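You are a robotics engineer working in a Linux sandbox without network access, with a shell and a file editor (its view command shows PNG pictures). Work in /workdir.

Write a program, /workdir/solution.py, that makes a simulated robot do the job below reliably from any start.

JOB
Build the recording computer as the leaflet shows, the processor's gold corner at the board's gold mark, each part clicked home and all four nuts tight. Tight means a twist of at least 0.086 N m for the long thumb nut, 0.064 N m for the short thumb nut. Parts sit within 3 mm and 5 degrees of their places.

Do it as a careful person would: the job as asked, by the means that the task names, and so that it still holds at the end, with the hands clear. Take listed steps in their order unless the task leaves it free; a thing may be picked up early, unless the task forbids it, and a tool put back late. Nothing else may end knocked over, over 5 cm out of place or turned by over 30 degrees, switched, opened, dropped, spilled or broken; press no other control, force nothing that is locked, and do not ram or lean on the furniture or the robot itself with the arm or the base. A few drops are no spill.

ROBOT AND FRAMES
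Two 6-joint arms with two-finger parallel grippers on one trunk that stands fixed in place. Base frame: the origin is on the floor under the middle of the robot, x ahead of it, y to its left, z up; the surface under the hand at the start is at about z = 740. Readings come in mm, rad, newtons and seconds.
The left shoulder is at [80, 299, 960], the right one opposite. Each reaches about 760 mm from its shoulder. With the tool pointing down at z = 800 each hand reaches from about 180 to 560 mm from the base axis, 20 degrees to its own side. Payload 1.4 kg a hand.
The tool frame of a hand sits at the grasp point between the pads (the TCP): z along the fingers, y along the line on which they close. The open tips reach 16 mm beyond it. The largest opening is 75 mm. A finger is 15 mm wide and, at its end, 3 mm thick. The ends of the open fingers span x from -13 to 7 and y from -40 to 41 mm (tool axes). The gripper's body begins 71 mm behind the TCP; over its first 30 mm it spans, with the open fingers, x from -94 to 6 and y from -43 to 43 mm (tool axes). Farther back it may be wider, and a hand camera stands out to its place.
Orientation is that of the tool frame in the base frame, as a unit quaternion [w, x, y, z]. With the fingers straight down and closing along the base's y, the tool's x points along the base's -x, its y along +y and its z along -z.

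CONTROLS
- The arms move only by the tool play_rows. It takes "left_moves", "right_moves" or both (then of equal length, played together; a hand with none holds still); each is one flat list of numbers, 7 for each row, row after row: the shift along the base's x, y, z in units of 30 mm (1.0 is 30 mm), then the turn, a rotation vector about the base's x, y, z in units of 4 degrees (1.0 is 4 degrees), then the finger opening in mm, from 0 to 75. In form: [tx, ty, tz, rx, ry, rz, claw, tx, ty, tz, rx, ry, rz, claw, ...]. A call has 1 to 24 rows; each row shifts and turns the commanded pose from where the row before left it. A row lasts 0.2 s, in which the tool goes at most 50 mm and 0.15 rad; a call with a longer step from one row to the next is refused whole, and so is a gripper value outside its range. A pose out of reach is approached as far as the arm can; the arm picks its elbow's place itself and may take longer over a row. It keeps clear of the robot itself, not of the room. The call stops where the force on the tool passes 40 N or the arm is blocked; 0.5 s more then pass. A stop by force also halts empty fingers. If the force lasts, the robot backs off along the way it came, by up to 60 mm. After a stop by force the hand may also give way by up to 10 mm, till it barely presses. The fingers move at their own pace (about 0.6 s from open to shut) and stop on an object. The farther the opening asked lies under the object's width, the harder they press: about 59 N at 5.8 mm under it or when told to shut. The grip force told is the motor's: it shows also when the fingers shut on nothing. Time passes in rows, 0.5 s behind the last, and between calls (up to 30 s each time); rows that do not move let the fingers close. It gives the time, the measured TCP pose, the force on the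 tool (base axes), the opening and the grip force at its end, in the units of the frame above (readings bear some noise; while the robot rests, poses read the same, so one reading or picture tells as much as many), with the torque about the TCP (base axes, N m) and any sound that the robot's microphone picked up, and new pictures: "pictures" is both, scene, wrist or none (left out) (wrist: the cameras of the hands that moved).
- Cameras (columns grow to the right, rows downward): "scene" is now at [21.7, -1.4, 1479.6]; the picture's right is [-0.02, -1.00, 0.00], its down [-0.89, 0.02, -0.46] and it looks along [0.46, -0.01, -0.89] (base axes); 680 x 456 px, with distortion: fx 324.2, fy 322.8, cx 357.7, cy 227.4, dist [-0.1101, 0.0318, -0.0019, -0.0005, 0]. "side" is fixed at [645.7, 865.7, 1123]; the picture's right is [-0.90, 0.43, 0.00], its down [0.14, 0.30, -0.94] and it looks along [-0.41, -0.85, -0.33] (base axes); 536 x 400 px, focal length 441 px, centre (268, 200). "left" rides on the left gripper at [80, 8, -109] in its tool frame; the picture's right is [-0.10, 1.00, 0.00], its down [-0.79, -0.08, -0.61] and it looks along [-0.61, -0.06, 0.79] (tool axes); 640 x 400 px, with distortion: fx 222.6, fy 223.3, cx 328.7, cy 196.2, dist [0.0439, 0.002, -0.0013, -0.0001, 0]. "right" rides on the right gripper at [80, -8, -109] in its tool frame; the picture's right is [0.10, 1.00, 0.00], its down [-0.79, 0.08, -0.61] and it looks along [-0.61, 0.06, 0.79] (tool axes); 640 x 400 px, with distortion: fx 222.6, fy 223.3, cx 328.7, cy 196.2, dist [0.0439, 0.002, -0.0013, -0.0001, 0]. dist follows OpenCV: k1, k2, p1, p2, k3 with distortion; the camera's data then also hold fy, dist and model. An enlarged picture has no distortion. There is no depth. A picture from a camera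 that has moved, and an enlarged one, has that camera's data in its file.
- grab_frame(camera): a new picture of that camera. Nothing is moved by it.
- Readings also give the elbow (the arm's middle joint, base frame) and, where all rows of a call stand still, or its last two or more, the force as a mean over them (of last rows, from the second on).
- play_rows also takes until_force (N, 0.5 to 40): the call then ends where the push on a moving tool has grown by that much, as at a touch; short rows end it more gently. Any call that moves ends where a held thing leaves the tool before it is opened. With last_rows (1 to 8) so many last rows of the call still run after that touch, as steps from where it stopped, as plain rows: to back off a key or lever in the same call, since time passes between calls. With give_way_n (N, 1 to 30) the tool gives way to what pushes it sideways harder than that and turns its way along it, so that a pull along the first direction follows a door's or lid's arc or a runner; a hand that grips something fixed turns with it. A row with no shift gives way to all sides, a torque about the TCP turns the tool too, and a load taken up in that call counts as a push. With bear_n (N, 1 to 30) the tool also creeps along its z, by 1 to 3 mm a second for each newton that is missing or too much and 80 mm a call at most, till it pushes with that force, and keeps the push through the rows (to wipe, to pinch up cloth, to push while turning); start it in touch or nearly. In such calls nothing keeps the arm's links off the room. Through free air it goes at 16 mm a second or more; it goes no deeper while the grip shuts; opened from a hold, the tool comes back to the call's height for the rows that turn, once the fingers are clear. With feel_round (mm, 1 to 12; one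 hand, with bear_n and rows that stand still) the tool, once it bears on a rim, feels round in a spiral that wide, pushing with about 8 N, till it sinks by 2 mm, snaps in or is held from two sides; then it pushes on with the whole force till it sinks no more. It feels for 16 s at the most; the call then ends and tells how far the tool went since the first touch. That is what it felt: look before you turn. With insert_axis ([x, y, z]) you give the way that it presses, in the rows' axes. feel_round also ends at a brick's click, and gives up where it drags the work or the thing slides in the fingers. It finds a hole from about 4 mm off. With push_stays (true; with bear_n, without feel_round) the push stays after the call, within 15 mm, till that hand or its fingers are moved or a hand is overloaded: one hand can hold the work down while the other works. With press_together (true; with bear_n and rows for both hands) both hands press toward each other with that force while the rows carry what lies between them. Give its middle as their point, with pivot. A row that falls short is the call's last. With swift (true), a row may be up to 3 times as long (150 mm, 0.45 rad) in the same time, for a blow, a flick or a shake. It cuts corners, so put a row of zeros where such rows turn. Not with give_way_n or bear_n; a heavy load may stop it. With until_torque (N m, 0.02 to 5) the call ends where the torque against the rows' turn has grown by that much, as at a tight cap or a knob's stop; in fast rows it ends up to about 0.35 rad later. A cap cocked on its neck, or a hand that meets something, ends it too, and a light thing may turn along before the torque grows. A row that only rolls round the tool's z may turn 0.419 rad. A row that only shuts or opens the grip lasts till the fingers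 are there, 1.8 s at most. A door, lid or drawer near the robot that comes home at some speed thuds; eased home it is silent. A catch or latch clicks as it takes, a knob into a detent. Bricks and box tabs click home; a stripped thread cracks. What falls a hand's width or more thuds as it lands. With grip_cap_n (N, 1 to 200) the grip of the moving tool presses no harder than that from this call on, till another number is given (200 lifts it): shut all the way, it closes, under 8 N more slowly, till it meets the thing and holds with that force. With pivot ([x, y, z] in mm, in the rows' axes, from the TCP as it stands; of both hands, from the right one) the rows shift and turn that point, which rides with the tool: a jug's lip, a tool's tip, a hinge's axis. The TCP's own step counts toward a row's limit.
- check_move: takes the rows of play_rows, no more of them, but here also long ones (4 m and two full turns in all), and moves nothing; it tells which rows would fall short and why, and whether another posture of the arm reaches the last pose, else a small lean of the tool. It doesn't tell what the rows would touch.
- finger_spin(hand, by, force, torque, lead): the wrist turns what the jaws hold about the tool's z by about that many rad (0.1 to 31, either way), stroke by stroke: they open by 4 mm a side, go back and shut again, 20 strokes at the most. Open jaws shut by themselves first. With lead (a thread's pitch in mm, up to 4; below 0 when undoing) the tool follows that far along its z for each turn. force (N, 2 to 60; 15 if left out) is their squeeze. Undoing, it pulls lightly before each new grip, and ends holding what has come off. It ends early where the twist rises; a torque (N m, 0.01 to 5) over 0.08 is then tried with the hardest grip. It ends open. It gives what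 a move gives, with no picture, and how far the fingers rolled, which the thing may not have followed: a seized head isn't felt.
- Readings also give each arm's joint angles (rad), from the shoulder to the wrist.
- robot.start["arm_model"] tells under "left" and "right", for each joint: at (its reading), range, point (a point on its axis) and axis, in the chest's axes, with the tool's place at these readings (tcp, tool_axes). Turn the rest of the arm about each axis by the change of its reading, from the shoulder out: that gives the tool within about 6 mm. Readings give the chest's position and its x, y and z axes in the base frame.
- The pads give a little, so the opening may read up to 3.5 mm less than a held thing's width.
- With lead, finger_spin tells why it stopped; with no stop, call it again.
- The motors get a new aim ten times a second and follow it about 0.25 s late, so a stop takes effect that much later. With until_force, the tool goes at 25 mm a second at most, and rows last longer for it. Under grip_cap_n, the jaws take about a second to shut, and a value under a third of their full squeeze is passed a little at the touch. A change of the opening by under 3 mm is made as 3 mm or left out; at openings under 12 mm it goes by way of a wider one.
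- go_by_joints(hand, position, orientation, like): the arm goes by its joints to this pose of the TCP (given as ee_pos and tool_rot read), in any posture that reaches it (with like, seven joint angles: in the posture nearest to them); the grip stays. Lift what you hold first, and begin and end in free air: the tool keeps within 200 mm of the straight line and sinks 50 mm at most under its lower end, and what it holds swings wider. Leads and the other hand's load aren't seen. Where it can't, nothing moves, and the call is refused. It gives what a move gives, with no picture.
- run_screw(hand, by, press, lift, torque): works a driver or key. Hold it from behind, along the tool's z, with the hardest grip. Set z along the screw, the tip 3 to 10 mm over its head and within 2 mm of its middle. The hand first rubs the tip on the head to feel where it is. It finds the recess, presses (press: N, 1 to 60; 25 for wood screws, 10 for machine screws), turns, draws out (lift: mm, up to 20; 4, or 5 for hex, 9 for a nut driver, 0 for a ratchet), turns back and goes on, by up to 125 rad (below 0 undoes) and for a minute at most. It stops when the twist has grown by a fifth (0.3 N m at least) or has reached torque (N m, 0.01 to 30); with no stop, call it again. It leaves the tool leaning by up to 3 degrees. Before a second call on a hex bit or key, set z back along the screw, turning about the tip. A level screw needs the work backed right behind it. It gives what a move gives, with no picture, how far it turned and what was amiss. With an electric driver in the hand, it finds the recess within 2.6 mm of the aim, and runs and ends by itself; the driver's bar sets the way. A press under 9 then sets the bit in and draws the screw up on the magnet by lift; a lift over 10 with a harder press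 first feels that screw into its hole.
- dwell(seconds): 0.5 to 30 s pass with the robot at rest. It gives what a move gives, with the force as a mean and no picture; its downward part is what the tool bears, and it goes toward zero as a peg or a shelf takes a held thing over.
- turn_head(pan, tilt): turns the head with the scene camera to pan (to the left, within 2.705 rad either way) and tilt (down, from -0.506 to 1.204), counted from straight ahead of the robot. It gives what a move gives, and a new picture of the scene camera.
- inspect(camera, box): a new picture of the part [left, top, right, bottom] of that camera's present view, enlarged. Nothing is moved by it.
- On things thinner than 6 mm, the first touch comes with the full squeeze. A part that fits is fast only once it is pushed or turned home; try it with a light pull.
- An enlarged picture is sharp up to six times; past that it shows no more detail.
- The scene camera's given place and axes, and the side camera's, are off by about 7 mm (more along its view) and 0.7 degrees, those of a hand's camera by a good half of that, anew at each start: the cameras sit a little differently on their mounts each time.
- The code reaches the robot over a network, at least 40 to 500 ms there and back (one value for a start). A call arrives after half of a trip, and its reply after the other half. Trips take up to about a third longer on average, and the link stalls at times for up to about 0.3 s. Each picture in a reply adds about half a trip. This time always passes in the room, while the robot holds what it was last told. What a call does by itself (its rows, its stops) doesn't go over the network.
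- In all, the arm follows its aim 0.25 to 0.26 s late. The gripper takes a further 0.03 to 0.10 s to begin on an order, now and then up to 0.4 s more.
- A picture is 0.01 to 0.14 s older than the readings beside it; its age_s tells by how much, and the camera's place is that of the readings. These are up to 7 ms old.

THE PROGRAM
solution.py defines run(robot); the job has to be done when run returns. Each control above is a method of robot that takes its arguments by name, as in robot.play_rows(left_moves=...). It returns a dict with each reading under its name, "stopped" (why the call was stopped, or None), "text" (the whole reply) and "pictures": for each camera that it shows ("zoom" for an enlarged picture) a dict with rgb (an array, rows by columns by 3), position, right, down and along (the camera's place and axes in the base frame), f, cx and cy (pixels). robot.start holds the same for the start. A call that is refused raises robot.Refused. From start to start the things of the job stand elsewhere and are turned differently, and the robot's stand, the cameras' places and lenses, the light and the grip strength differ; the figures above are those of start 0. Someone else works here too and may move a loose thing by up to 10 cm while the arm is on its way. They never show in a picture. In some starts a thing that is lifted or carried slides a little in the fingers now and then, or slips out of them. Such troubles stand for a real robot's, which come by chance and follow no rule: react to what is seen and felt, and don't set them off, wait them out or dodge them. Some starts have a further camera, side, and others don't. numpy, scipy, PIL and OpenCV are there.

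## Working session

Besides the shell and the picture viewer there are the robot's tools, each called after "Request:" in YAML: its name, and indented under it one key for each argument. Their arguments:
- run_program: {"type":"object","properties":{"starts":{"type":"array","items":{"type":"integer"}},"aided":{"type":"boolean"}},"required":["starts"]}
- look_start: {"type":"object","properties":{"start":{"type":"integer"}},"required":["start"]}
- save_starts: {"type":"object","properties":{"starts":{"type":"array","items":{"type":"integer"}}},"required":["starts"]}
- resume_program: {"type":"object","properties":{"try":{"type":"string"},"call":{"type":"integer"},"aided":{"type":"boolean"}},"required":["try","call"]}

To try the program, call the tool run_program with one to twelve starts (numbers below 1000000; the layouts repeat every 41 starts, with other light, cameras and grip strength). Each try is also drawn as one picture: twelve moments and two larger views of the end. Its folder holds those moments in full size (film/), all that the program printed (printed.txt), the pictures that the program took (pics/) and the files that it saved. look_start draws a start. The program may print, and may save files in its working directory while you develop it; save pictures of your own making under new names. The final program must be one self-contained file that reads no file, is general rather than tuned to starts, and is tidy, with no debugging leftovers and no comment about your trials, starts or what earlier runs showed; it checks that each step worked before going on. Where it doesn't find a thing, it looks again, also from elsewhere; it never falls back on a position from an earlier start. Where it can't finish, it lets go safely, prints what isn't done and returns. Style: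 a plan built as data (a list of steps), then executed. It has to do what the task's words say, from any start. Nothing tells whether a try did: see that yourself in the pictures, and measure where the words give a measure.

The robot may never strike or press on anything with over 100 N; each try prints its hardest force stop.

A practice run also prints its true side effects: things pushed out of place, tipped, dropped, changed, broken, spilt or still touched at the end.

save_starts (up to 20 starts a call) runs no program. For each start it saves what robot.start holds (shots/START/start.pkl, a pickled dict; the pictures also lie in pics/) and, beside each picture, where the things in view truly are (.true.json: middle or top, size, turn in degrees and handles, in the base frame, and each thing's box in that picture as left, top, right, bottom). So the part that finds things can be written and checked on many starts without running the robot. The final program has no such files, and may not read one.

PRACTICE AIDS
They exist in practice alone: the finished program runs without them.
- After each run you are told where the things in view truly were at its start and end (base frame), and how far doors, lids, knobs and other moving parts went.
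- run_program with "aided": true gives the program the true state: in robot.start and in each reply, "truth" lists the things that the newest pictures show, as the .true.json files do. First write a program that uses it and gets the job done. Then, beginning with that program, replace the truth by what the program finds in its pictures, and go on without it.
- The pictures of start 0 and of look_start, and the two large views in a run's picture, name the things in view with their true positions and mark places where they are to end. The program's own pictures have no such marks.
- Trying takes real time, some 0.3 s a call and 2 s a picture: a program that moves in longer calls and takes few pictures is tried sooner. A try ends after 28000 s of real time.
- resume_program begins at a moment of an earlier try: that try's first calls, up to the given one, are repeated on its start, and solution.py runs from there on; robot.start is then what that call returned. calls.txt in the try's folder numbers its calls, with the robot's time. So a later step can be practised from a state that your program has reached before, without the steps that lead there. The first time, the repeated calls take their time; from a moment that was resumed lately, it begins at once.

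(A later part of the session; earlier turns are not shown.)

```bash
cd /workdir; cat src/e_arm.py src/f_bench.py | cut -c1-220 | head -c 29500
```

```text
from d_finding import *


# ---------------------------------------------------------------- kinematics

UPPER_ARM, FOREARM, ELBOW_BEND, WRIST = 264.0, 252.24, 0.2402, 74.0
WRIST_TO_TOOL = np.array([44.0, 0.0, 166.3])
LOWEST = np.array([-2.583, -1.535, 0.035, -1.535, 0.035, -2.059])
HIGHEST = np.array([3.019, 2.059, 3.054, 1.535, 3.106, 2.059])
GIVE = rad([0.14, 0.14, 0.27, 3.7, 3.7, 3.7])       # how far a joint yields to 1 N m
PLAY = rad(0.12)                                    # half the backlash of a joint
TRAIL = np.r_[rad([3] * 3), [20] * 3]               # the most that a command is corrected
HAND_CORNERS = np.array([(x, y, z) for x, half, z in ((0, 40, 14), (0, 44, -30), (8, 44, -70), (-50, 44, -50), (-96, 44, -70),
                                                      (100, 26, -120)) for y in (-half, 0, half)])


def joint_places(side, q):
    """Shoulder, elbow and the two wrist points."""
    angles = np.array([q[1], q[1] + q[2] - ELBOW_BEND, q[1] + q[2] + q[3]])
    lengths = np.array([UPPER_ARM, FOREARM, WRIST])
    out, up = (np.r_[0, np.cumsum(lengths * part(angles))] for part in (np.sin, np.cos))
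    return np.c_[60 + (20 + out) * np.cos(q[0]), side * ((20 + out) * np.sin(q[0]) - 300), 960 + up]


def tool_pose(side, q):
    T = turn(Z * side * q[0]) @ turn(Y * (q[1] + q[2] + q[3])) @ turn(X * side * (q[4] - PI / 2)) @ turn(Z * side * q[5])
    return at(T, joint_places(side, q)[3] + T[:3, :3] @ WRIST_TO_TOOL)


def joints_for(side, T):
    """The joint angles for tool poses; the arm is stretched for those out of reach."""
    x, y, z = np.moveaxis(T[..., :3, 3] - T[..., :3, :3] @ WRIST_TO_TOOL - (60, -300 * side, 960), -1, 0)
    yaw = np.arctan2(y, x)
    c, s = np.cos(yaw)[..., None], np.sin(yaw)[..., None]
    ahead, aside = c * T[..., 0, :3] + s * T[..., 1, :3], c * T[..., 1, :3] - s * T[..., 0, :3]
    pitch = np.arctan2(ahead[..., 2], T[..., 2, 2]) % (2 * PI)
    out, up = np.hypot(x, y) - 20 - WRIST * np.sin(pitch), z - WRIST * np.cos(pitch)
    cosine = (out * out + up * up - UPPER_ARM ** 2 - FOREARM ** 2) / (2 * UPPER_ARM * FOREARM)
    bend = np.arccos(np.clip(cosine, -1, 1))
    lift = np.arctan2(out, up) - np.arctan2(FOREARM * np.sin(bend), UPPER_ARM + FOREARM * np.cos(bend))
    return np.stack([side * yaw, lift, bend + ELBOW_BEND, pitch - lift - bend - ELBOW_BEND,
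                     PI / 2 - side * np.arcsin(np.clip(aside[..., 2], -1, 1)), side * np.arctan2(aside[..., 0], aside[..., 1])], -1)


def room_of(q):
    """How far joint angles are from the limits and the singular poses, even if the arm has to stretch a few mm more."""
    half = (q[..., 2] - ELBOW_BEND) / 2
    stretch = half - np.arccos(np.minimum(np.cos(half) + 0.007, 1))
    return np.min([np.minimum(q - LOWEST, HIGHEST - q).min(-1), HIGHEST[3] - q[..., 3] - stretch,
                   1.2 - abs(q[..., 4] - PI / 2), 1.4 * half - 0.105], axis=0)


def fold(side, q, T):
    """The gap (mm) between the hand and its own upper arm."""
    out = np.stack([np.cos(q[..., :1]), side * np.sin(q[..., :1]), 0 * q[..., :1]], -1)
    along = out * np.sin(q[..., 1, None, None]) + Z * np.cos(q[..., 1, None, None])
    points = HAND_CORNERS @ np.swapaxes(T[..., :3, :3], -1, -2) + T[..., None, :3, 3] - (60, -300 * side, 960) - 20 * out
    return norm(points - along * np.clip((points * along).sum(-1, keepdims=True), -60, UPPER_ARM), axis=-1).min(-1) - 45


def gravity(side, q):
    """The torque (N m) of the arm's own weight at each joint."""
    places, T = joint_places(side, q), tool_pose(side, q)
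    centres = np.vstack([(places[:3] + places[1:]) / 2, places[3], apply(T, (-42, 0, -95))])
    weights = 0.00981 * np.array([1.47, 0.98, 0.47, 0.4, 0.9])
    pitch = np.array([-side * np.sin(q[0]), np.cos(q[0]), 0])
    hinges = [pitch, pitch, pitch, side * np.cross(pitch, unit(places[3] - places[2])), side * T[:3, 2]]
    levers = [weights[k:] @ (centres[k:] - places[min(k, 3)]) for k in range(5)]
    return np.r_[0, (np.cross(levers, -Z) * hinges).sum(1)]


class Calibration:
    """A Kalman filter on how the true pose of a tool differs from the pose that is read.

    Its state holds six values each for the arm's base, the joints' offsets, their sag, the tool,
    and a rest in each joint that is forgotten as the arm moves on.
    """
    MEAN = np.r_[np.zeros(12), rad([0.03, 0.03, 0.08, 0.5, 0.7, 0.5]), np.zeros(12)]
    SPREAD = np.r_[rad([1] * 3), [9] * 3, rad([2.5] * 6), rad([0.01, 0.03, 0.06, 0.3, 0.3, 0.1]),
                   rad([0.5] * 3), [1.5] * 3, rad([0.12] * 6)]

    def __init__(self, side, q):
        self.side = side
        self.q = q
        self.heading = np.zeros(6)
        self.state = self.MEAN.copy()
        self.cover = np.diag(self.SPREAD ** 2)

    def slip(self, q, state, torques=0):
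        """True joint angles less those read, while the joints push on something with these torques."""
        offset, sag, _, rest = state[6:].reshape(4, 6)
        load = gravity(self.side, q) - torques
        lean = np.tanh(load / 0.08)
        return offset + sag * load + PLAY * (lean - (1 - abs(lean)) * self.heading) + rest

    def true_pose(self, state=None, q=None):
        """The true pose of the tool when these joint angles are read."""
        state, q = self.state if state is None else state, self.q if q is None else q
        middle = tool_pose(self.side, q + self.slip(q, state))
        return nudged(np.eye(4), state[:6]) @ middle @ nudged(np.eye(4), state[18:24])

    def bare_joints(self, T):
        return joints_for(self.side, inv(nudged(np.eye(4), self.state[:6])) @ T @ inv(nudged(np.eye(4), self.state[18:24])))

    def joints(self, T, torques=0):
        """The joint angles that are read when the tool truly is at T."""
        q = self.bare_joints(T)
        return q - self.slip(q, self.state, torques)

    def room(self, T):
        """The room that the joints have left when the tool truly is at these poses."""
        bare = self.bare_joints(T)
        read = bare - self.state[6:12] - self.state[12:18] * (0, 8, 5.5, 0, 0, 0)
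        wrist = T[..., :3, 3] - T[..., :3, :3] @ WRIST_TO_TOOL
        room = np.array(np.min([room_of(read), room_of(bare), (wrist[..., 0] - 100) / 400], axis=0))
        bent = (room > 0) & (bare[..., 2] > 2.1)
        room[bent] = np.minimum(room[bent], fold(self.side, bare[bent], T[bent]) / 200)
        return room[()]

    def moved(self, q):
        change, self.q = q - self.q, q
        self.heading = np.clip(self.heading + change / PLAY, -1, 1)
        keep = np.r_[np.ones(24), np.full(6, np.exp(-norm(change) / 0.8 - min(5 * norm(change), 0.02)))]
        self.state *= keep
        self.cover = self.cover * np.outer(keep, keep) + np.diag((1 - keep ** 2) * self.SPREAD ** 2)

    def slopes(self, state, mount):
        here = self.true_pose(state) @ mount
        steps = np.diag(1e-3 * self.SPREAD)
        return np.array([step_to(here, self.true_pose(state + step) @ mount) for step in steps]).T / steps.diagonal()

    def doubt(self, mount):
        """How many mm a point of the hand may be from where it is taken to be."""
        J = self.slopes(self.state, mount)[3:]
        return float(np.sqrt(np.trace(J @ self.cover @ J.T)))

    def observe(self, mount, seen, cover):
        """Takes in where a point of the hand was seen; False if that is too unlikely."""
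        state = self.state
        for _ in range(2):
            J = self.slopes(state, mount)
            miss = step_to(self.true_pose(state) @ mount, seen) + J @ (state - self.state)
            total = J @ self.cover @ J.T + cover
            gain = np.linalg.solve(total, J @ self.cover).T
            state = self.state + gain @ miss
        if miss @ np.linalg.solve(total, miss) > 150:
            return False
        self.state, self.cover = state, self.cover - gain @ total @ gain.T
        return True


# ---------------------------------------------------------------- an arm

def between(A, B, mm, angle):
    """Poses on the straight way from A to B, in steps no longer than given."""
    step = step_to(A, B)
    count = max(1, math.ceil(norm(step[3:]) / mm), math.ceil(norm(step[:3]) / angle))
    return [nudged(A, step * k / count) for k in range(1, count + 1)]


class Arm:
    """One arm, moved and read in true poses."""

    def __init__(self, rig, hand):
        self.rig = rig
        self.hand = hand
        self.side = HANDS[hand]
        self.command = self.reading
        self.trail = np.zeros(6)
        self.opening = 75.0
        self.lens = rig.lenses[hand]
        self.mount = inv(self.reading) @ self.lens.pose
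        self.calibration = Calibration(self.side, joints_for(self.side, self.reading))
        self.held = None
        self.hold = None            # the held thing's pose in the tool's frame
        self.grasped = None         # the hold as it was taken, by how many degrees that may be off, and the opening then

    def read(self, name):
        return np.array(self.rig.readings[f"{self.hand}_{name}"], float)

    @property
    def reading(self):
        return at(turn(Rotation.from_quat(np.roll(self.read("tool_rot"), -1)).as_rotvec()), self.read("ee_pos"))

    @property
    def width(self):
        return float(self.read("grip_width"))

    @property
    def pose(self):
        return self.calibration.true_pose()

    @property
    def doubt(self):
        return self.calibration.doubt(self.mount @ shift(z=250))

    def bodies(self, T, opening=None):
        """The hand, the wrist and the forearm with the tool at a pose."""
        opening = max(self.opening, self.width) if opening is None else opening
        q = self.calibration.bare_joints(T)
        _, elbow, wrist, _ = joint_places(self.side, q)
        link = T @ shift(*-WRIST_TO_TOOL) @ turn(Z * -self.side * q[5]) @ turn(X * self.side * (PI / 2 - q[4]))
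        return hand_bodies(T, opening) + [(WRIST_SHAPE, link), (FOREARM_SHAPE, at(swing(Z, elbow - wrist), wrist))]

    def screens(self):
        """All of the arm as it stands."""
        shoulder, elbow, _, _ = joint_places(self.side, self.calibration.q)
        return self.bodies(self.pose, self.width) + [(UPPER_ARM_SHAPE, at(swing(Z, elbow - shoulder), shoulder))]

    def trunk_gap(self, T):
        """The gap between the hand and the trunk as the robot itself reckons it, from its readings."""
        return clearance(hand_bodies(tool_pose(self.side, self.calibration.joints(T)), 75), [(TRUNK, np.eye(4))], 30)

    def update(self):
        self.calibration.moved(joints_for(self.side, self.reading))
        if self.held:
            self.held.pose = self.pose @ self.hold

    def play(self, commands, opening=None, **options):
        """Plays one row for each commanded pose. Gives the last reply."""
        self.opening = self.opening if opening is None else float(np.clip(opening, 0, 75))
        commands = [T for A, B in zip([self.command] + commands, commands) for T in between(A, B, 48, 0.147)]
        for first in range(0, len(commands), 24):
            path = [self.command] + commands[first:first + 24]
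            steps = [step_to(A, B) for A, B in zip(path, path[1:])]
            rows = [float(v) for step in steps for v in (*step[3:] / 30, *step[:3] / rad(4), self.opening)]
            reply = self.rig.call("play_rows", **{self.hand + "_moves": rows}, **options)
            self.command = path[-1]
            if "lies on the row" in reply["text"]:
                path = [T for A, B in zip(path, path[1:]) for T in between(A, B, 0.3, 0.005)]
                self.command = min(path, key=lambda T: sum(apart(T, self.reading)))
            elif reply["stopped"]:
                self.command = self.reading
            PLAYED(self, len(steps), reply)  # dev
            if reply["stopped"]:
                break
        return reply

    def command_for(self, T, force=0):
        """The command under which the tool truly is at a pose while the plug of the held part pushes with a force."""
        torques = 0
        if np.any(force):
            q, plug = self.calibration.bare_joints(T), apply(self.hold, self.held.kind.plug)
            places = np.array([apply(tool_pose(self.side, q + step), plug) for step in 1e-3 * np.eye(7, 6)])
            torques = (places[:6] - places[6]) @ force
        return nudged(tool_pose(self.side, self.calibration.joints(T, torques) + GIVE * torques), self.trail)

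    def follow(self, poses, opening=None, **options):
        """Goes through true poses, a row for each."""
        return self.play([self.command_for(T) for T in poses], opening, **options)

    def go(self, T, pace=12.0, opening=None, **options):
        """Goes straight to a pose at so many mm a row."""
        return self.follow(between(self.pose, T, pace, pace / 250), opening, **options)

    def settle(self, T, mm):
        """Corrects the command until the tool rests within about so many mm of a pose."""
        for count in range(9):
            miss = step_to(self.pose, T)
            if max(norm(miss[3:] * (1, 1, 0.6)), 70 * norm(miss[:3])) < mm + 0.05 * count:
                break
            self.trail = np.clip(self.trail + np.clip(0.6 * miss, -TRAIL / 5, TRAIL / 5), -TRAIL, TRAIL)
            if self.follow([T])["stopped"] or norm(self.read("force")) > 22:
                self.trail = np.zeros(6)
                break

    def grip(self, opening, force=200):
        return self.play([self.command], opening, grip_cap_n=force)

    def has_hold(self):
        """Whether the held thing is still between the pads."""
        return abs(self.width - self.grasped[2]) < max(1.5, 0.1 * self.grasped[2]) and self.width > 0.2 * self.grasped[2]

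    def picture(self, box, tool=None):
        """An enlarged picture by the hand's camera, with the tool at its own pose unless one is given."""
        shot, tool = self.rig.inspect(self.hand, box), self.pose if tool is None else tool
        return Picture(shot["rgb"], shot["f"], (shot["cx"], shot["cy"]), tool @ self.mount, finger_bodies(tool, self.width))

    def close_up(self, points, tool=None):
        tool = self.pose if tool is None else tool
        return self.picture(self.lens.box(apply(inv(tool @ self.mount), points), 4), tool)

    def find_mount(self):
        """Finds the camera's place on the hand from the outline of the fingers."""
        views = []
        for opening in (40, 75):
            self.grip(opening)
            picture = self.picture(self.lens.box(apply(inv(self.mount), [(0, -52, 0), (0, 52, 0)]), 0))
            picture.pose, picture.screens = self.mount, []
            views.append((finger_outline(self.width), picture))
        tries = []
        for x, y in itertools.product((-8, -4, 0, 4, 8), (-6, -2, 2, 6)):
            T, total = shift(x, y), 0.0
            for reaches, (shape, picture) in zip(((3, 1.5), (1.5,), (1.5,)), views + views[:1]):
                T, share, _ = fit(shape, T, [picture], [], spread(0.4, 5), reaches, np.eye(4))
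                total += share
            tries.append((total, T))
        total, T = max(tries, key=lambda entry: entry[0])
        prior, guess = spread(0.25, 5), np.eye(4)
        for shape, picture in views:
            T, share, prior = fit(shape, T, [picture], [], prior, (0.8, 0.5), guess)
            guess = T
        self.mount = inv(T) @ self.mount
        return share


class Lens:
    """Where points fall in the plain view of a camera."""

    def __init__(self, shot):
        self.pose = camera_pose(shot)
        self.size = np.array(shot["rgb"].shape[1::-1])
        self.matrix = np.array([[shot["f"], 0, shot["cx"]], [0, shot.get("fy", shot["f"]), shot["cy"]], [0, 0, 1]])
        self.dist = np.array(shot.get("dist", np.zeros(5)), float)

    def pixels(self, points):
        """Pixels of points that are given in the camera's own frame."""
        points = np.array(points, float)
        points[:, 2] = np.maximum(points[:, 2], norm(points[:, :2], axis=1) / 1.8 + 1)
        return cv2.projectPoints(points, np.zeros(3), np.zeros(3), self.matrix, self.dist)[0][:, 0]

    def box(self, points, margin):
        """The smallest box, shaped like the whole view, that shows these points."""
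        pixels = np.clip(self.pixels(points), 0, self.size)
        half = self.size * np.clip(((np.ptp(pixels, axis=0) + 2 * margin) / self.size).max(), 1 / 6, 1) / 2
        middle = np.clip((pixels.min(0) + pixels.max(0)) / 2, half, self.size - half)
        return [int(round(v)) for v in np.r_[middle - half, middle + half]]


class Rig:
    """The robot's controls, its newest readings and its two arms."""

    def __init__(self, robot):
        self.robot = robot
        self.readings = {key: value for key, value in robot.start.items() if key != "pictures"}
        self.lenses = {name: Lens(shot) for name, shot in robot.start["pictures"].items()}
        self.arms = [Arm(self, hand) for hand in HANDS]
        self.sounds = ""

    def ask(self, control, **arguments):
        try:
            reply = getattr(self.robot, control)(**arguments)
        except self.robot.Refused as refusal:
            raise Trouble(f"{control} was refused: {refusal}") from refusal
        self.sounds += "".join(line for line in reply["text"].splitlines() if line.startswith("heard"))
        return reply

    def call(self, control, **arguments):
        reply = self.ask(control, **arguments)
        self.readings.update({key: value for key, value in reply.items() if key != "pictures"})
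        for arm in self.arms:
            arm.update()
        return reply

    def inspect(self, camera, box):
        return self.ask("inspect", camera=camera, box=box)["pictures"]["zoom"]
from e_arm import *

HEAD = {"pan": 0.03, "tilt": 1.08}
WIDE_VIEWS = [80, 0, 560, 300], [0, 0, 640, 400]
SEEN = 0.45         # the share of its edges that has to be found for a thing to count as seen


# ---------------------------------------------------------------- what is known of the table

class Bench:
    """The things on the table and the looks by which they are kept track of. The head's camera sets the world's axes."""

    def __init__(self, rig, kinds):
        self.rig = rig
        self.kinds = kinds
        self.things = []
        self.lost = []              # things that have fallen or have gone from their places
        self.ghosts = []            # bodies that a close look showed not to be there
        self.head = self.frame = self.home = self.rim = self.earlier = self.table_chart = self.board_chart = None

    def bodies(self, *but):
        return [thing.body for thing in self.things if thing not in but]

    def missing(self):
        return list((Counter(self.kinds) - Counter(thing.kind for thing in self.things)).elements())

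    def on_table(self, points, margin):
        """Which points lie among the things that stood on the table, and so surely over it."""
        return (points[:, :2] @ self.rim[:, :2].T + self.rim[:, 2]).max(1) < -margin

    def move_frame(self, pose):
        self.frame.pose = self.board_chart.frame = flat(*pose[:2, 3], yaw_of(pose))
        for thing in self.things:
            if thing.seat is not None:
                thing.pose = self.frame.pose @ thing.seat

    def holder(self):
        return next((arm for arm in self.rig.arms if arm.held), None)

    def screens(self):
        """What of the robot itself may stand in the way of the head's camera."""
        return [body for arm in self.rig.arms for body in arm.screens()] + [(TRUNK, np.eye(4))]

    def head_view(self, points):
        """An enlarged picture of these points by the head's camera."""
        shot = self.rig.inspect("scene", self.rig.lenses["scene"].box(apply(inv(self.head), points), 2))
        return Picture(shot["rgb"], shot["f"], (shot["cx"], shot["cy"]), self.head, self.screens())

    def follow_frame(self):
        """Makes sure that the frame lies where it did, or follows it if it has slid."""
        frame = self.frame
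        pose, share, _ = fit(FRAME.shape, frame.pose, [self.head_view(frame.surround(0))], self.bodies(frame),
                             spread((0.01, 0.01, 2), (5, 5, 0.02)), (6, 3, 1.5, 1))
        LOG("  frame %.2f" % share, ST(frame.pose, pose))
        if share < 0.6 * SEEN:
            raise Astray("the frame has moved")
        if np.dot(apart(pose, frame.pose), (1, 2.5)) > 0.7:
            self.move_frame(pose)

    def panorama(self):
        """The whole table at the head camera's sharpest."""
        lens = self.rig.lenses["scene"]
        grid = np.array(list(itertools.product(np.arange(150, 781, 30), np.arange(-660, 721, 30), (TABLE, TABLE + 60))))
        pixels = lens.pixels(apply(inv(self.head), grid))
        pixels = pixels[((pixels > 0) & (pixels < lens.size)).all(1)]
        width, height = (math.ceil(v / 6) for v in lens.size)
        tiles = []
        for top in range(int(pixels[:, 1].min()), int(pixels[:, 1].max()) - 8, height - 6):
            columns = pixels[(pixels[:, 1] >= top) & (pixels[:, 1] < top + height), 0]
            count = math.ceil((np.ptp(columns) - 8) / (width - 8))
            for left in np.linspace(columns.min(), columns.max() - width, count).astype(int).tolist():
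                shot = self.rig.inspect("scene", [left, top, left + width, top + height])
                tiles.append(Picture(shot["rgb"], shot["f"], (shot["cx"], shot["cy"]), self.head))
        whole = mosaic(tiles)
        whole.screens = self.screens()
        return whole

    def first_view(self):
        """Turns the head to the table, finds the frame and levels the world's axes by it."""
        self.head = camera_pose(self.rig.call("turn_head", **HEAD)["pictures"]["scene"])
        self.rig.call("dwell", seconds=2)
        picture = self.panorama()
        found = Finder(picture, []).find(FRAME)
        if not found:
            raise Trouble("the frame is not to be seen")
        self.frame = Thing(FRAME, flat(*found.pose[:2, 3], yaw_of(found.pose)), Rest(-Z, 8.6, 0.1, 0.2))
        self.head = picture.pose = self.frame.pose @ inv(found.pose) @ self.head
        self.home = self.frame.pose[0, 3]
        self.board_chart = Chart([picture], self.frame.pose, pm(122), pm(122), BOARD_TOP, 0.5, 16)
        return picture

    def later_view(self):
        """Looks again, and finds the frame again."""
        picture = self.panorama()
        found = Finder(picture, []).near(FRAME, self.frame.middle, 200, [self.frame.rest])
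        if found and found.score > 0.35:
            self.move_frame(found.pose)
        return picture

    def survey(self):
        """Finds all loose things with the head's camera, anew where they are not as they were, and charts the table."""
        picture = self.later_view() if self.frame else self.first_view()
        DUMP("survey", picture, self.things, self.lost, self.ghosts, self.frame, self.kinds, self.earlier and self.earlier.rgb)  # dev
        held = [arm.held for arm in self.rig.arms]
        former = [thing for thing in self.things[1:] if thing.seat is None and thing not in held]
        self.things = [self.frame] + [thing for thing in self.things[1:] if thing not in former]
        finder = Finder(picture, self.bodies(), self.ghosts)
        x = max(self.frame.pose[0, 3] + 280, 640)
        foot = finder.find(LEAFLET_FOOT, [np.array([x, 0, TABLE])], 220, 0.3)
        self.things += [Thing(LEAFLET, foot.pose if foot else flat(x - 40, 0, 0), LEAFLET.rests[0]), finder.brink(self.frame)]
        parts = [thing for thing in former if thing.kind in self.kinds]
        kept = [thing for thing in parts if hidden(picture.screens, picture.eye, thing.surround(0)).mean() > 0.4
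                or finder.confirms(thing, parts)]
        self.lost += [thing for thing in parts if thing not in kept]
        self.things += kept
        if self.earlier:
            racks = [thing.body for thing in former if thing.kind.shape in FLOORS]
            self.find_strays(StrayFinder(picture, self.bodies() + racks, self.ghosts, self.earlier))
        self.earlier = self.earlier or finder.view
        finder.bodies = self.bodies()
        self.things += finder.parts(self.missing())
        self.things += finder.furniture(self.frame, [thing for thing in self.things if thing.seat is None and thing not in held], former)
        self.lost = [thing for thing in self.lost if thing.kind in self.missing()]
        if self.rim is None:
            feet = [thing.middle for thing in self.things if thing.kind is not BRINK]
            self.rim = ConvexHull(np.vstack(feet + [apply(self.frame.pose, FRAME.shape.corners[0] * 0.9)])[:, :2]).equations
        self.table_chart = Chart([picture], np.eye(4), (130, 860), (-700, 760), TABLE, 1.0, 36)
        self.table_chart.forget(picture, self.bodies() + picture.screens)
        LOG("survey", [(t.kind.name, round(t.score, 2)) for t in self.things if 0 < t.score < 0.6], "missing", [k.name for k in self.missing()])
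        SHOT(picture.cut(np.array([[160, -560, 740], [160, 600, 740], [760, 620, 740], [760, -550, 740]]), 1.0), self.bodies(), "survey")

    def find_strays(self, finder, reach=np.inf):
        """Looks for the missing parts, each round the place where it was lost."""
        for kind in self.missing():
            lost = next((thing for thing in self.lost[::-1] if thing.kind is kind), None)
            found = lost and finder.stray(kind, lost.spot, reach)
            if found:
                self.things.append(found)
                self.lost.remove(lost)

    def strike_off(self, thing):
        self.things.remove(thing)
        self.lost.append(thing)

    def look(self, arm):
        """A picture by a hand's camera; it also tells the arm where it truly is."""
        pictures, doubt = functools.cache(lambda k: arm.picture(WIDE_VIEWS[k])), arm.doubt
        for reach, k in itertools.product(sorted({float(np.clip(3 * doubt, 5, 40)), 40.0}), (0, 1)):
            picture = pictures(k)
            picture.pose = arm.pose @ arm.mount
            count, cover = locate(picture, [self.table_chart, self.board_chart], self.bodies(), reach, 4, 15)
            before = arm.pose  # dev
            placed = count >= (25 if reach > 12 else 10) and arm.calibration.observe(
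                arm.mount, picture.pose, 2 * cover + np.linalg.inv(spread(0.04, 0.15)))
            LOG("  look", arm.hand, round(doubt, 1), round(reach), "full" * k, count, placed, ST(before, arm.pose))
            if placed:
                break
        arm.update()
        picture = pictures(0)
        picture.pose, picture.screens = arm.pose @ arm.mount, finger_bodies(arm.pose, arm.width)
        return picture

    def sight(self, arm, thing, mm, others=()):
        """Fits a resting thing, known to about so many mm, to a close-up and other pictures; True if it is there."""
        picture = arm.close_up(thing.surround(2 * mm + 4))
        rests = [rest for rest in thing.kind.rests if thing.kind.folds == 0 and (rest.down == thing.rest.down).all()]
        tries, blur = [], np.linalg.inv(spread(0.1 * arm.doubt, 0.6 * arm.doubt))
        for rest in rests if thing.rest in rests else [thing.rest]:
            way = thing.middle - thing.eye
            other = Thing(thing.kind, shift(*way * (rest.height - thing.rest.height) / way[2]) @ thing.pose, rest)
            prior = np.linalg.inv(np.linalg.inv(other.slack(np.degrees(mm / thing.kind.shape.ball()[1]), mm)) + blur)
            guess = other.settled() if rest.mm < 2 else other.pose
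            pose, share = recognise([picture, *others], thing.kind.shape, guess, self.bodies(thing), prior)
            tries.append((share - 0.04 * apart(guess, pose)[0] / mm, share, pose, rest))
        _, share, pose, rest = max(tries, key=lambda entry: entry[0])
        LOG("  sight", thing.kind.name, [(round(t[0], 2), round(t[1], 2)) for t in tries], rest.height, ST(thing.pose, pose))
        for one in (picture, *others): SHOT(one, [(thing.kind.shape, pose)], "sight")  # dev
        if share > SEEN:
            thing.pose, thing.rest, thing.eye = pose, rest, picture.eye
        return share > SEEN

    def sight_held(self, arm, giver, guess, mm):
        """The pose of the thing in the giver's hand, as the other arm sees it."""
        thing = giver.held
        picture = arm.close_up(thing.surround(2 * mm + 4, guess))
        picture.screens += hand_bodies(guess @ inv(giver.hold), giver.width)
        pose, share = recognise([picture], thing.kind.shape, guess, [], spread_in(arm.pose @ shift(z=30), guess, 0.4 * mm, mm))
        LOG("  sight held %.2f" % share, ST(guess, pose))
        SHOT(picture, [(thing.kind.shape, pose)], "air")
        if share < SEEN:
            raise Trouble(f"the {thing.kind.name} is not to be made out in the other hand")
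        return pose

    def seek(self, picture, thing):
        """Looks for a thing round its last place; it is struck off if it is not found."""
        finder = Finder(picture, self.bodies(thing))
        found = finder.find(thing.kind, [finder.behind(thing.middle)], 45, 0.55)
        if not found or thing.rest.rare:
            found = best_of([found, StrayFinder(picture, self.bodies(thing), ()).stray(thing.kind, thing.middle, 70)], 0.48)
        DUMP("seek", picture, self.things, thing)  # dev
        LOG("  seek", thing.kind.name, found and (round(found.score, 2), ST(thing.pose, found.pose)))
        SHOT(picture, [(found or thing).body], "seek")
        if found:
            self.things[self.things.index(thing)] = found
        else:
            self.ghosts.append(thing.body)
            self.strike
```

```bash
cd /workdir; cat src/e_arm.py src/f_bench.py | cut -c1-220 | tail -c +29501; cat src/devlog.py
```

```text
_off(thing)
        return found

    def check_hold(self, arm, pictures):
        """Fits the held thing to pictures, as it was taken or as it may have slipped."""
        thing, tool = arm.held, arm.pose
        shape, others = thing.kind.shape, self.bodies(thing)
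        taken, doubt, width = arm.grasped
        guess = tool @ taken

        def slack(degrees, mm):
            return spread_in(tool @ shift(z=10), guess, (0.4, degrees, 0.4), (mm, 0.25, mm))

        pose, share, _ = fit(shape, thing.pose, pictures, others, slack(doubt, 0.7 + doubt / 2), (2, 1.2, 0.7), guess)
        slipped, better = recognise(pictures, shape, guess, others, slack(4, 3))
        if better < 1.2 * SEEN:
            slipped, better = max((slipped, better), recognise(pictures, shape, guess, others, slack(12, 7)), key=lambda entry: entry[1])
        pads = inv(pose) @ tool @ shift(z=10)
        margin = min(0.03 + np.dot(apart(pose @ pads, slipped @ pads), (0.018, 0.006)), 0.15)
        LOG("  hold %.2f %.2f" % (share, better), ST(taken, inv(tool) @ pose), ST(taken, inv(tool) @ slipped), "SLIP" if better > share + margin else "")
        if better > share + margin:
            pose, share, arm.grasped = slipped, better, (inv(tool) @ slipped, 1.0, width)
        arm.hold = inv(tool) @ pose
        arm.update()
        for picture in pictures: SHOT(picture, [thing.body, self.frame.body], "hold")  # dev
        if share < 0.7 * SEEN:
            raise Unseen(f"the {thing.kind.name} is not to be made out in the hand")

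    def views(self, arm, points):
        """Close-ups of a spot on the frame by the hand and the head, and the frame's pose as that hand sees it."""
        wide, close, head = self.look(arm), arm.close_up(points), self.head_view(points)
        pose, share, _ = fit(FRAME.shape, self.frame.pose, [wide, close], self.bodies(self.frame),
                             spread((0.1, 0.1, 0.5), (1, 1, 0.3)), (2, 1, 0.6))
        LOG("  views %.2f" % share, ST(self.frame.pose, pose))
        if share < 0.6 * SEEN:
            raise Astray("the frame has moved")
        head.pose = pose @ inv(self.frame.pose) @ self.head
        return [close, head], pose

    def measure(self, arm, thing, seat, degrees, mm):
        """The pose, relative to its seat, of a part that has been let go on the frame; None if it is not there."""
        pictures, frame = self.views(arm, thing.surround(10))
        guess = frame @ inv(self.frame.pose) @ thing.pose
        pose, share = recognise(pictures, thing.kind.shape, guess, self.bodies(thing), spread(degrees, mm))
        LOG("  measure %.2f" % share, ST(frame @ seat, pose))
        for picture in pictures: SHOT(picture, [(thing.kind.shape, pose)], "measure")  # dev
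        return inv(frame @ seat) @ pose if share > 0.8 * SEEN else None
"""dev only: logging hooks, stripped by the build"""
import os,sys,time,numpy as np
sys.path.insert(0,'/workdir/dev')
inrun='/runs/' in os.getcwd()
state={'n':0,'rig':None,'truth':{}}
def LOG(*a):
    if inrun:
        r=state['rig']; np.set_printoptions(precision=1,suppress=True,linewidth=200)
        a=[str(x).replace('np.float64','') for x in a if x is not None and not (isinstance(x,str) and not x)]
        with open('log.txt','a') as f: f.write(' '.join(a+(['@%d/%.0f cpu%.0f'%(r.robot.n,r.readings['time'],time.process_time())] if r and not a[0].startswith('  ') else []))+'\n')
def ST(A,B):
    from a_geometry import step_to
    s=step_to(A,B); return '[%.1f %.1f %.1f|%.1f %.1f %.1f]'%tuple(np.r_[np.degrees(s[:3]),s[3:]])
def SHOT(picture,bodies,name):
    if inrun and picture is not None:
        import hook,cv2
        r=state['rig']; state['n']+=1
        cv2.imwrite('o%04d_%d%s.jpg'%(r.robot.n,state['n']%10,name),hook.draw(picture,bodies)[...,::-1],[cv2.IMWRITE_JPEG_QUALITY,85])
def MARK(job,name):
    if inrun:
        import hook; hook.checkpoint(job,state['rig']); LOG('=====',name); state['step']=name
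def RESUME(robot,make,plan):
    import hook
    spy=hook.Spy(robot); got=hook.restore(spy)
    worker,left=(got[0],[plan[k] for k in got[1]]) if got else (make(spy),list(plan))
    state['rig']=worker.rig
    return worker,left
def PLAYED(arm,rows,reply):
    if inrun:
        with open('plays.txt','a') as f: f.write('%d %.0f %s r%d %s F%s w%.1f\n'%(arm.rig.robot.n,arm.rig.readings['time'],arm.hand[0],rows,ST(arm.command,arm.reading),np.round(arm.read('force')).astype(int).tolist(),arm.width))
def DUMP(name,*objects):
    if inrun:
        import hook,cv2,copy
        def small(o):
            if hasattr(o,'rgb') and hasattr(o,'screens'):
                o=copy.copy(o); o.cache={}; o.rgb=cv2.imencode('.png',o.rgb)[1]
            return o
        hook.dump([small(o) for o in objects],'d%04d_%s.pkl'%(state['rig'].robot.n,name))
DROPS={'p':0.0,'done':set()}
def DROP(arm,commands):
    """dev: lets a part fall on its first carry, by chance"""
    import random
    if not inrun or not arm.held or id(arm.held) in DROPS['done'] or len(commands)<12: return False
    DROPS['done'].add(id(arm.held)); key=state.get('step')
    rnd=random.Random(os.getcwd()+str(key))
    if key in DROPS['done'] or rnd.random()>DROPS['p']: DROPS['done'].add(key); return False
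    DROPS['done'].add(key); k=rnd.randint(3,min(14,len(commands)*6//10))
    arm.play(commands[:k]); LOG('DROP',arm.held.kind.name,k,arm.held.middle); arm.play(commands[k:k+1],min(arm.width+14,75)); arm.play([arm.command],75); arm.grip(0)
    return True
def OVERTIME(rig): return rig.readings['time']>state.get('limit',3600)
__all__=['LOG','ST','SHOT','MARK','RESUME','PLAYED','DUMP','DROP','OVERTIME']
```

```bash
cd /workdir; cat src/b_models.py | cut -c1-200
```

```text
from a_geometry import *


# ---------------------------------------------------------------- the robot's own shapes

def pm(half, middle=0.0):
    return middle - half, middle + half


def finger_shape(side):
    """One finger, its inner face at y = 0."""
    shape = Shape(3.0)
    levels = ((16, -5, 3, 1.8), (3, -17, 5.1, 3), (-11, -33, 7.6, 4.6), (-35, -56, 17, 16), (-60, -92, 25, 26), (-70, -85, 25, 26))
    for pair in zip(levels, levels[1:]):
        shape.solid([(x, side * y, z) for z, back, thick, heel in pair for x, y in ((6.3, 0), (back, 0), (6.3, thick), (back, heel))])
    return shape


def finger_outline(opening):
    """The edges of both fingers that the hand's camera sees."""
    shape = Shape(1.0)
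    outer = ((3.06, 14.4), (4.93, 3.9), (6.5, -5.1), (7.6, -11.1), (10.06, -17.1), (13.4, -25.1))
    inner = ((6.3, 16), (-4.6, 16), (-7.7, 12.9), (-16.7, 2.9), (-23, -7.1))
    for side in (1, -1):
        y = side * opening / 2
        for chain in ([(6.3, y + side * t, z) for t, z in outer], [(x, y, z) for x, z in inner]):
            for a, b in zip(chain, chain[1:]):
                shape.line(a, b)
        shape.line((6.3, y + side * 0.4, 16), (6.3, y + side * 2.4, 16), 4)
    return shape


FINGERS = {side: finger_shape(side) for side in (1, -1)}
PALM = (Shape(8.0).box((-96, 8), pm(44), (-87, -58)).rod(-44, 0, 34, (-200, -85)).box((-94, -70), pm(16), (-118, -87))
        .box((-20, 70), pm(10), (-135, -114))
        .solid(apply(shift(81, 0, -121.5) @ turn(Y * rad(-37.5)), list(itertools.product(pm(14), pm(22), pm(14))))))
WRIST_SHAPE = Shape(8.0).box(pm(45), pm(40), (-114, -29)).solid(
    [(x, 36 * np.cos(a), 36 * np.sin(a)) for x in (-102, -30) for a in (np.arange(8) + 0.5) * PI / 4])
FOREARM_SHAPE = Shape(15.0).rod(0, 0, 48, (-35, 280))
UPPER_ARM_SHAPE = Shape(15.0).rod(0, 0, 32, (0, 264))
TRUNK = Shape(15.0).box((-100, 164.5), pm(432), (797.5, 861)).box((-100, 115), pm(250), (600, 800))
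TABLE_TOP = Shape(400.0).box((0, 1200), pm(1000), (TABLE - 200, TABLE))


def finger_bodies(tool, opening):
    return [(shape, tool @ shift(y=side * opening / 2)) for side, shape in FINGERS.items()]


def hand_bodies(tool, opening):
    return finger_bodies(tool, opening) + [(PALM, tool)]


def lift_for(tool, body, way=Z):
    """How far the tool has to back off along a way for its fingertips to be clear of a body."""
    tips = apply(tool, [(6.3, 0, 16), (-5, 0, 16), (-17, 0, 3)])
    return max((apply(body[1], body[0].wire) @ way).max() - (tips @ way).min() + 4, 12)


# ---------------------------------------------------------------- the frame with its board; z = 0 is the table

BOARD_TOP = 26.4
MEMORY_SLOTS = [(x, 41.8) for x in (-82, 82, -104, 104)]
STUDS = [(x, 50) for x in (-52, 52)]
POSTS = [(-141, -58.2), (-141, -103.1)]
BAYS = [(145, 30), (173, 30)]


def frame_shape():
    shape = Shape(4.0).box((-156, 192), pm(130), (8.6, 12.6), foot=0.3).box(pm(122), pm(122), (24.8, BOARD_TOP), foot=0.3)

    def socket(xs, ys, top):
        shape.box(xs, ys, (BOARD_TOP, top), foot=0.5)

    for x, y in MEMORY_SLOTS:
        socket(pm(3.47, x), pm(71, y), 32.4)
    socket((-110.5, -19.5), pm(4.04, -58), 37.4)
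    socket((-110.5, -83), pm(4.04, -103), 37.4)
    socket(pm(14, 82), pm(14, -82), 31.4)
    socket(pm(23.5), pm(23.5, 50), 31.4)
    for x, y in itertools.product((-18.5, 18.5), (31.5, 68.5)):
        shape.box(pm(5, x), pm(5, y), (31.4, 34.4), 0, 0, 0)
    for x, y in STUDS:
        shape.rod(x, y, 3.6, (BOARD_TOP, 40), 0.3, 0.3, 0).rod(x, y, 2, (40, 57), 0.3, 0.3, 0)
    for x, y in POSTS:
        shape.rod(x, y, 4.6, (12.6, 91.3), 0.5, 0.3, 0).rod(x, y, 2, (91.3, 102), 0.5, 0.3, 0)
    for x, y in BAYS:
        shape.box(pm(8.1, x), pm(39.8, y), (12.6, 32.6))
    shape.box(pm(42), (84, 106), (BOARD_TOP, 37), 0, 0, 0)
    shape.paint("green", (-60, 60), (-115, -15), BOARD_TOP).paint("green", (-68, -30), (20, 80), BOARD_TOP, 3)
    return shape.paint("grey", (128, 186), (-124, -50), 12.6).paint("grey", (-152, -130), (-30, 124), 12.6)


# ---------------------------------------------------------------- the parts; z = 0 is a part's lowest point

def processor_shape():
    shape = Shape(1.5).box(pm(20), pm(20), (0, 2), sides=0, foot=0.5).box(pm(19.1), pm(19.1), (2, 6.2), foot=0.3)
    shape.line((-5.1, -19.1, 6.2), (-19.1, -5.1, 6.2), 3)
    shape.dots("gold", [(x - 17, y - 17, 6.2) for x in (0, 2, 4, 6) for y in (0, 2, 4, 6) if x + y < 8])
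    return shape.paint("grey", (-5, 16), (-5, 16), 6.2)


def heat_sink_shape():
    shape = Shape().box(pm(60), pm(9), (4, 7), sides=0, foot=0.3).box(pm(28), pm(28), (7, 36.1), top=0.3)
    shape.box(pm(28), pm(28), (36.1, 41.1), foot=0).rect(pm(25.3), pm(25.3), 41.1).box(pm(18), pm(18), (0, 4), 0, 0, 0)
    for x in (-52, 52):
        shape.ring(x, 0, 7, 2.7).paint("grey", pm(4, 0.8 * x), pm(6), 7, 3)
    return shape.paint("grey", pm(23), pm(23), 41.1)


def fan_shape():
    shape = Shape().box(pm(25), pm(25), (0, 20)).ring(0, 0, 20, 23.4, 0.5)
    shape.dots("blue", [(r * np.cos(a), r * np.sin(a), 20) for r in (12, 16, 19) for a in np.arange(16) * PI / 8])
    return shape.dots("grey", [(x, y, 20) for x in (-22, 22) for y in (-22, 22)] + [(0, 0, 20)])


def chip_cooler_shape():
    shape = Shape(2.0).box(pm(18), pm(18), (5.4, 21)).box(pm(10), pm(10), (0, 5.4), 0, 0, 0)
    return shape.paint("purple", pm(16), pm(16), 21, 7)


def nut_shape(height, colour):
    shape = Shape(1.5).rod(0, 0, 10, (height - 12, height), 1, 0.5, 0.4).rod(0, 0, 5.5, (0, height - 12), 0, 0.4, 0.5)
    shape.ring(0, 0, height, 2.25, 1.5).ring(0, 0, 0, 2.25, 1.5)
    around = [(np.cos(a), np.sin(a)) for a in np.arange(12) * PI / 6]
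    rings = ((7, height), (4.5, height), (4, 0), (10, height - 6), (5.5, 0.5 * (height - 12)), (8, height - 12))
    return shape.dots(colour, [(r * c, r * s, z) for r, z in rings for c, s in around])


def memory_shape():
    shape = Shape(3.0).box(pm(3.3), pm(65.2), (6.8, 38.8)).box(pm(0.8), pm(66.7), (0, 6.8), 0, 0.3, 0.3)
    shape.rect(pm(2.4), pm(60), 39).paint("grey", 0, pm(56), 39, 12)
    for x, ys in itertools.product((-3.3, 3.3), ((-61, -25), (25, 61))):
        shape.paint("red", x, ys, (16, 35), 4)
    return shape


def card_shape(length, tongue):
    """A card; x = 0 at the hole in its tab, y = 0 in its board."""
    shape = Shape(3.0).box((-7.8, 14.5), pm(8), (62.2, 63), 2, 0, 0).ring(0, 0, 63, 3).box((14.1, 15), (-14, 6.2), (9, 63))
    return shape.box((15, length), pm(0.8), (9.2, 61.4), foot=0.7).box((32.7, tongue), pm(0.8), (0, 9.2), 0, 1, 1)


def graphics_shape():
    shape = card_shape(165, 119.3).box((43, 157), (-15.8, -0.8), (11, 58.5), 0.7, 0.7, 0.7)
    shape.paint("grey", (25, 158), 0.8, (15, 55), 7).paint("grey", (48, 152), -15.8, (15, 55), 7)
    return shape.paint("grey", (48, 152), (-12, -4), 58.5)


def sound_shape():
    shape = card_shape(127.6, 55.8).box((55.1, 118.4), (-11.5, -0.8), (14, 56.4), 0.6, 0.6, 0.6)
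    shape.box((15, 29), (-10.9, -0.8), (13, 54), 0.4, 0.4, 0.4)
    shape.paint("blue", (25, 122), 0.8, (15, 55), 7).paint("blue", (58, 114), -11.5, (18, 51), 6)
    return shape.paint("blue", (58, 114), (-9, -3), 56.4)


def drive_shape():
    shape = Shape(3.0).box(pm(3.5), pm(35), (0, 100), foot=0.5)
    shape.loop([(-3.55, y, z) for y, z in ((-27.6, 39.5), (27.6, 39.5), (27.6, 88.5), (-27.6, 88.5))])
    for y in (-1, 1):
        shape.paint("orange", -3.5, pm(1.5, 24.5 * y), (43, 85), 4).paint("grey", -3.5, 31.5 * y, (30, 95))
    return shape.paint("orange", -3.5, pm(22), (42, 45), 4).paint("grey", 0, pm(30), 100, 8)


# ---------------------------------------------------------------- what else stands on the table

def pin_board_shape():
    shape = Shape(4.0).box(pm(100), pm(22), (0, 10), foot=0.5)
    for x in (-75, -25, 25, 75):
        shape.rod(x, 0, 2, (10, 20), 0.2, 0, 0)
    return shape


def leaflet_shape(height):
    """The leaflet on its stand, up to a height."""
    lean = 0.27 * height
    shape = Shape(5.0).solid([(x, y, z) for y in pm(210) for x, z in ((0, 0), (lean, height), (2.2 * lean, 0))])
    shape.line((-0.2, -210, 1), (-0.2, 210, 1))
    for y in pm(210):
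        shape.line((-0.2, y, 1), (lean - 0.2, y, height), 3)
    return shape.paint("grey", 1.2, pm(204), 5, 40)


def brink_shape():
    """The drop before the table's near edge, as a slab just under the table's top."""
    shape = Shape(100.0)
    for y in range(-750, 750, 150):
        shape.box((-150, 0), (y, y + 150), (-2, -1), 0, 0, 0)
    return shape


# ---------------------------------------------------------------- kinds of things

@dataclass(eq=False)
class Rest:
    """A way to lie: the side that points down, the height of what bears it, and how far it may stray from both."""
    down: np.ndarray
    height: float = 0.0
    degrees: float = 0.5
    mm: float = 0.5
    rare: bool = False
    level: tuple = (0, 0, 0)    # an axis about which it cannot lean


@dataclass(eq=False)
class Grasp:
    pose: np.ndarray            # of the tool, in the part's frame
    width: float
    cost: float


def pinch(axis, width, points, cost=0.0):
    """Grasps that close along an axis at one of the points, the best point first, with the fingers at any angle."""
    first = np.roll(axis, 1)
    for point, sign, angle in itertools.product(points, (1, -1), rad(np.arange(0, 360, 15))):
        way = apply(turn(axis * angle), first)
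        pose = axes(np.cross(sign * axis, way), sign * axis, way, point) @ shift(-0.7, 0, -12)
        yield Grasp(pose, width, cost + norm(np.subtract(point, points[0])) / 40)


@dataclass(eq=False)
class Kind:
    name: str
    shape: Shape
    colour: str                 # what gives it away in a picture
    folds: int                  # how many turns about its z leave it the same; 0 if it is round
    rests: list
    pinches: list = ()
    plug: tuple = (0, 0, 0)     # where it meets resistance as it is pushed home

    def resting(self, rest, yaw):
        """Its pose in that rest, with its middle over the origin."""
        T = turn(Z * yaw) @ (turn(Y * PI) if rest.down[2] > 0.99 else swing(rest.down, -Z))
        x, y, _ = apply(T, self.shape.ball()[0])
        return shift(-x, -y, TABLE + rest.height - apply(T, self.shape.wire)[:, 2].min()) @ T

    def likenesses(self):
        """The turns that leave it the same."""
        return np.array([turn(Z * a) for a in np.linspace(0, 2 * PI, self.folds or 24, endpoint=False)])

    def leanings(self):
        """Rests all round, in which it may lean on something after a fall."""
        middle, wire = self.shape.ball()[0], self.shape.wire
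        sector = 2 * PI / (self.folds or 1000)
        downs = [np.array([np.sin(a) * np.cos(b), np.sin(a) * np.sin(b), np.cos(a)]) for a in rad(np.arange(7.5, 180, 15))
                 for b in np.linspace(0, sector, math.ceil(sector * np.sin(a) / rad(18)), endpoint=False)]
        heights = [((wire - middle) @ down).max() for down in downs]
        return [Rest(down, 0, 12, 8, True) for down, height in zip(downs, heights) if height < min(heights) + 25]

    def grasps(self):
        """Its grasps in which nothing but the pads touches it."""
        body = [(self.shape, np.eye(4))]
        return [grasp for entry in self.pinches for grasp in pinch(*entry)
                if clearance(finger_bodies(grasp.pose, grasp.width + 2), body, 1) > 0
                and clearance([(PALM, grasp.pose)], body, 6) > 5]


def block(name, length, width, height):
    return Kind(name, Shape(4.0).box(pm(length / 2), pm(width / 2), (0, height), foot=0.5), "", 2, [Rest(-Z)])


def tumbled(*downs):
    return [Rest(down, 0, 3, 3, True) for down in downs]


def nut_rests(side):
    return [Rest(down, height, degrees) for down, degrees in ((-Z, 0.5), (Z, 0.5), (side, 3)) for height in (0, 10)]


def upright(*heights):
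    return [(0, 0, z) for z in heights]


CARD_RESTS = [Rest(-Z, 8, 2, level=Y)] + [Rest(side * Y, 0, 6, 6) for side in (1, -1)] + [
    Rest(unit(side * Y + lean * Z), 3, 8, 6, True) for side in (1, -1) for lean in (0.3, -0.3)]

FRAME = Kind("frame", frame_shape(), "green", 1, [Rest(-Z, 8.6 + dz, 0.3, 15) for dz in (0, -14, 14)])
LEAFLET_FOOT = Kind("leaflet", leaflet_shape(60), "", 1, [Rest(-Z)])
LEAFLET = Kind("leaflet", leaflet_shape(320), "", 1, [Rest(-Z)])
BRINK = Kind("table's edge", brink_shape(), "", 1, [Rest(-Z)])
PIN_BOARD = Kind("pin board", pin_board_shape(), "", 2, [Rest(-Z)])
MEMORY_RACK = block("memory rack", 132, 151, 14)
CARD_RACK = block("card rack", 170, 122, 16)
STAND = block("stand", 140, 90, 18)
PROCESSOR = Kind("processor", processor_shape(), "gold", 1, [Rest(-Z, 26), Rest(-Z, rare=True)] + tumbled(Z),
                 [(axis, 40, upright(4.5, 6, 7.5, 0.8, -1.5)) for axis in (X, Y)])
HEAT_SINK = Kind("heat sink", heat_sink_shape(), "grey", 2, [Rest(-Z)] + tumbled(Z, Y),
                 [(axis, 56, upright(26, 33)) for axis in (X, Y)])
LONG_NUT = Kind("long nut", nut_shape(46, "grey"), "", 0, nut_rests(unit(X - 0.132 * Z)), [(Y, 20, upright(39))])
FAN = Kind("fan", fan_shape(), "blue", 4, [Rest(-Z)] + tumbled(X), [(X, 50, upright(12, 15, 6))])
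MEMORY = Kind("memory stick", memory_shape(), "red", 2, [Rest(-Z, 6.5, 3, level=X)] + tumbled(X),
              [(X, 6.6, [(0, y, z) for y in (0, 14, 35, 55) for z in (26, 32)]),
               (Z, 39, [(x, y, 19.5) for x in (1.8, -1.8) for y in (35, 0, -35)], 1)])
CHIP_COOLER = Kind("chip cooler", chip_cooler_shape(), "purple", 4, [Rest(-Z)] + tumbled(X), [(X, 36, upright(12, 15, 8))])
GRAPHICS = Kind("graphics card", graphics_shape(), "grey", 1, CARD_RESTS,
                [(Y, 16.6, [(x, -7.5, z) for x, z in ((76, 44), (60, 44), (95, 44), (120, 44), (145, 35))]),
                 (Z, 61.4, [(x, y, 30.7) for x in (90, 65, 112) for y in (0, -4)], 0.3),
                 (Z, 47.5, [(x, -9.5, 34.75) for x in (90, 65, 120)], 0.3)], (76, 0, 0))
SOUND = Kind("sound card", sound_shape(), "blue", 1, CARD_RESTS,
             [(Y, 12.3, [(x, -5.35, z) for x, z in ((64, 44), (80, 44), (105, 44), (64, 26), (105, 26))]),
              (Y, 1.6, [(42, 0, z) for z in (50, 56, 18)]),
              (Y, 1.6, [(x, 0, 61.4) for x in (50, 85, 115)], 1.2),
              (Z, 52.2, [(x, y, 35.3) for x in (70, 100) for y in (0, -4)], 0.3),
              (Z, 61.4, [(44, -1, 30.7)], 0.3),
              (Z, 42.4, [(x, -8.5, 35.2) for x in (70, 100)], 0.5)], (44, 0, 0))
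SHORT_NUT = Kind("short nut", nut_shape(17, "gold"), "gold", 0, nut_rests(X), [(Y, 20, upright(10, 12.5))])
DRIVE = Kind("drive", drive_shape(), "orange", 1, [Rest(-Z, 5, 2, level=X)] + tumbled(X, -X),
             [(X, 7, [(0, 0, 80), (0, 0, 90), (0, 20, 80), (0, -20, 80), (0, 20, 50), (0, -20, 50), (0, 0, 20)]),
              (Y, 70, upright(80, 92, 62, 45), 1.0), (Y, 70, [(x, 0, z) for x in (1.6, -1.6) for z in (50, 30, 70)], 1.0)])
```

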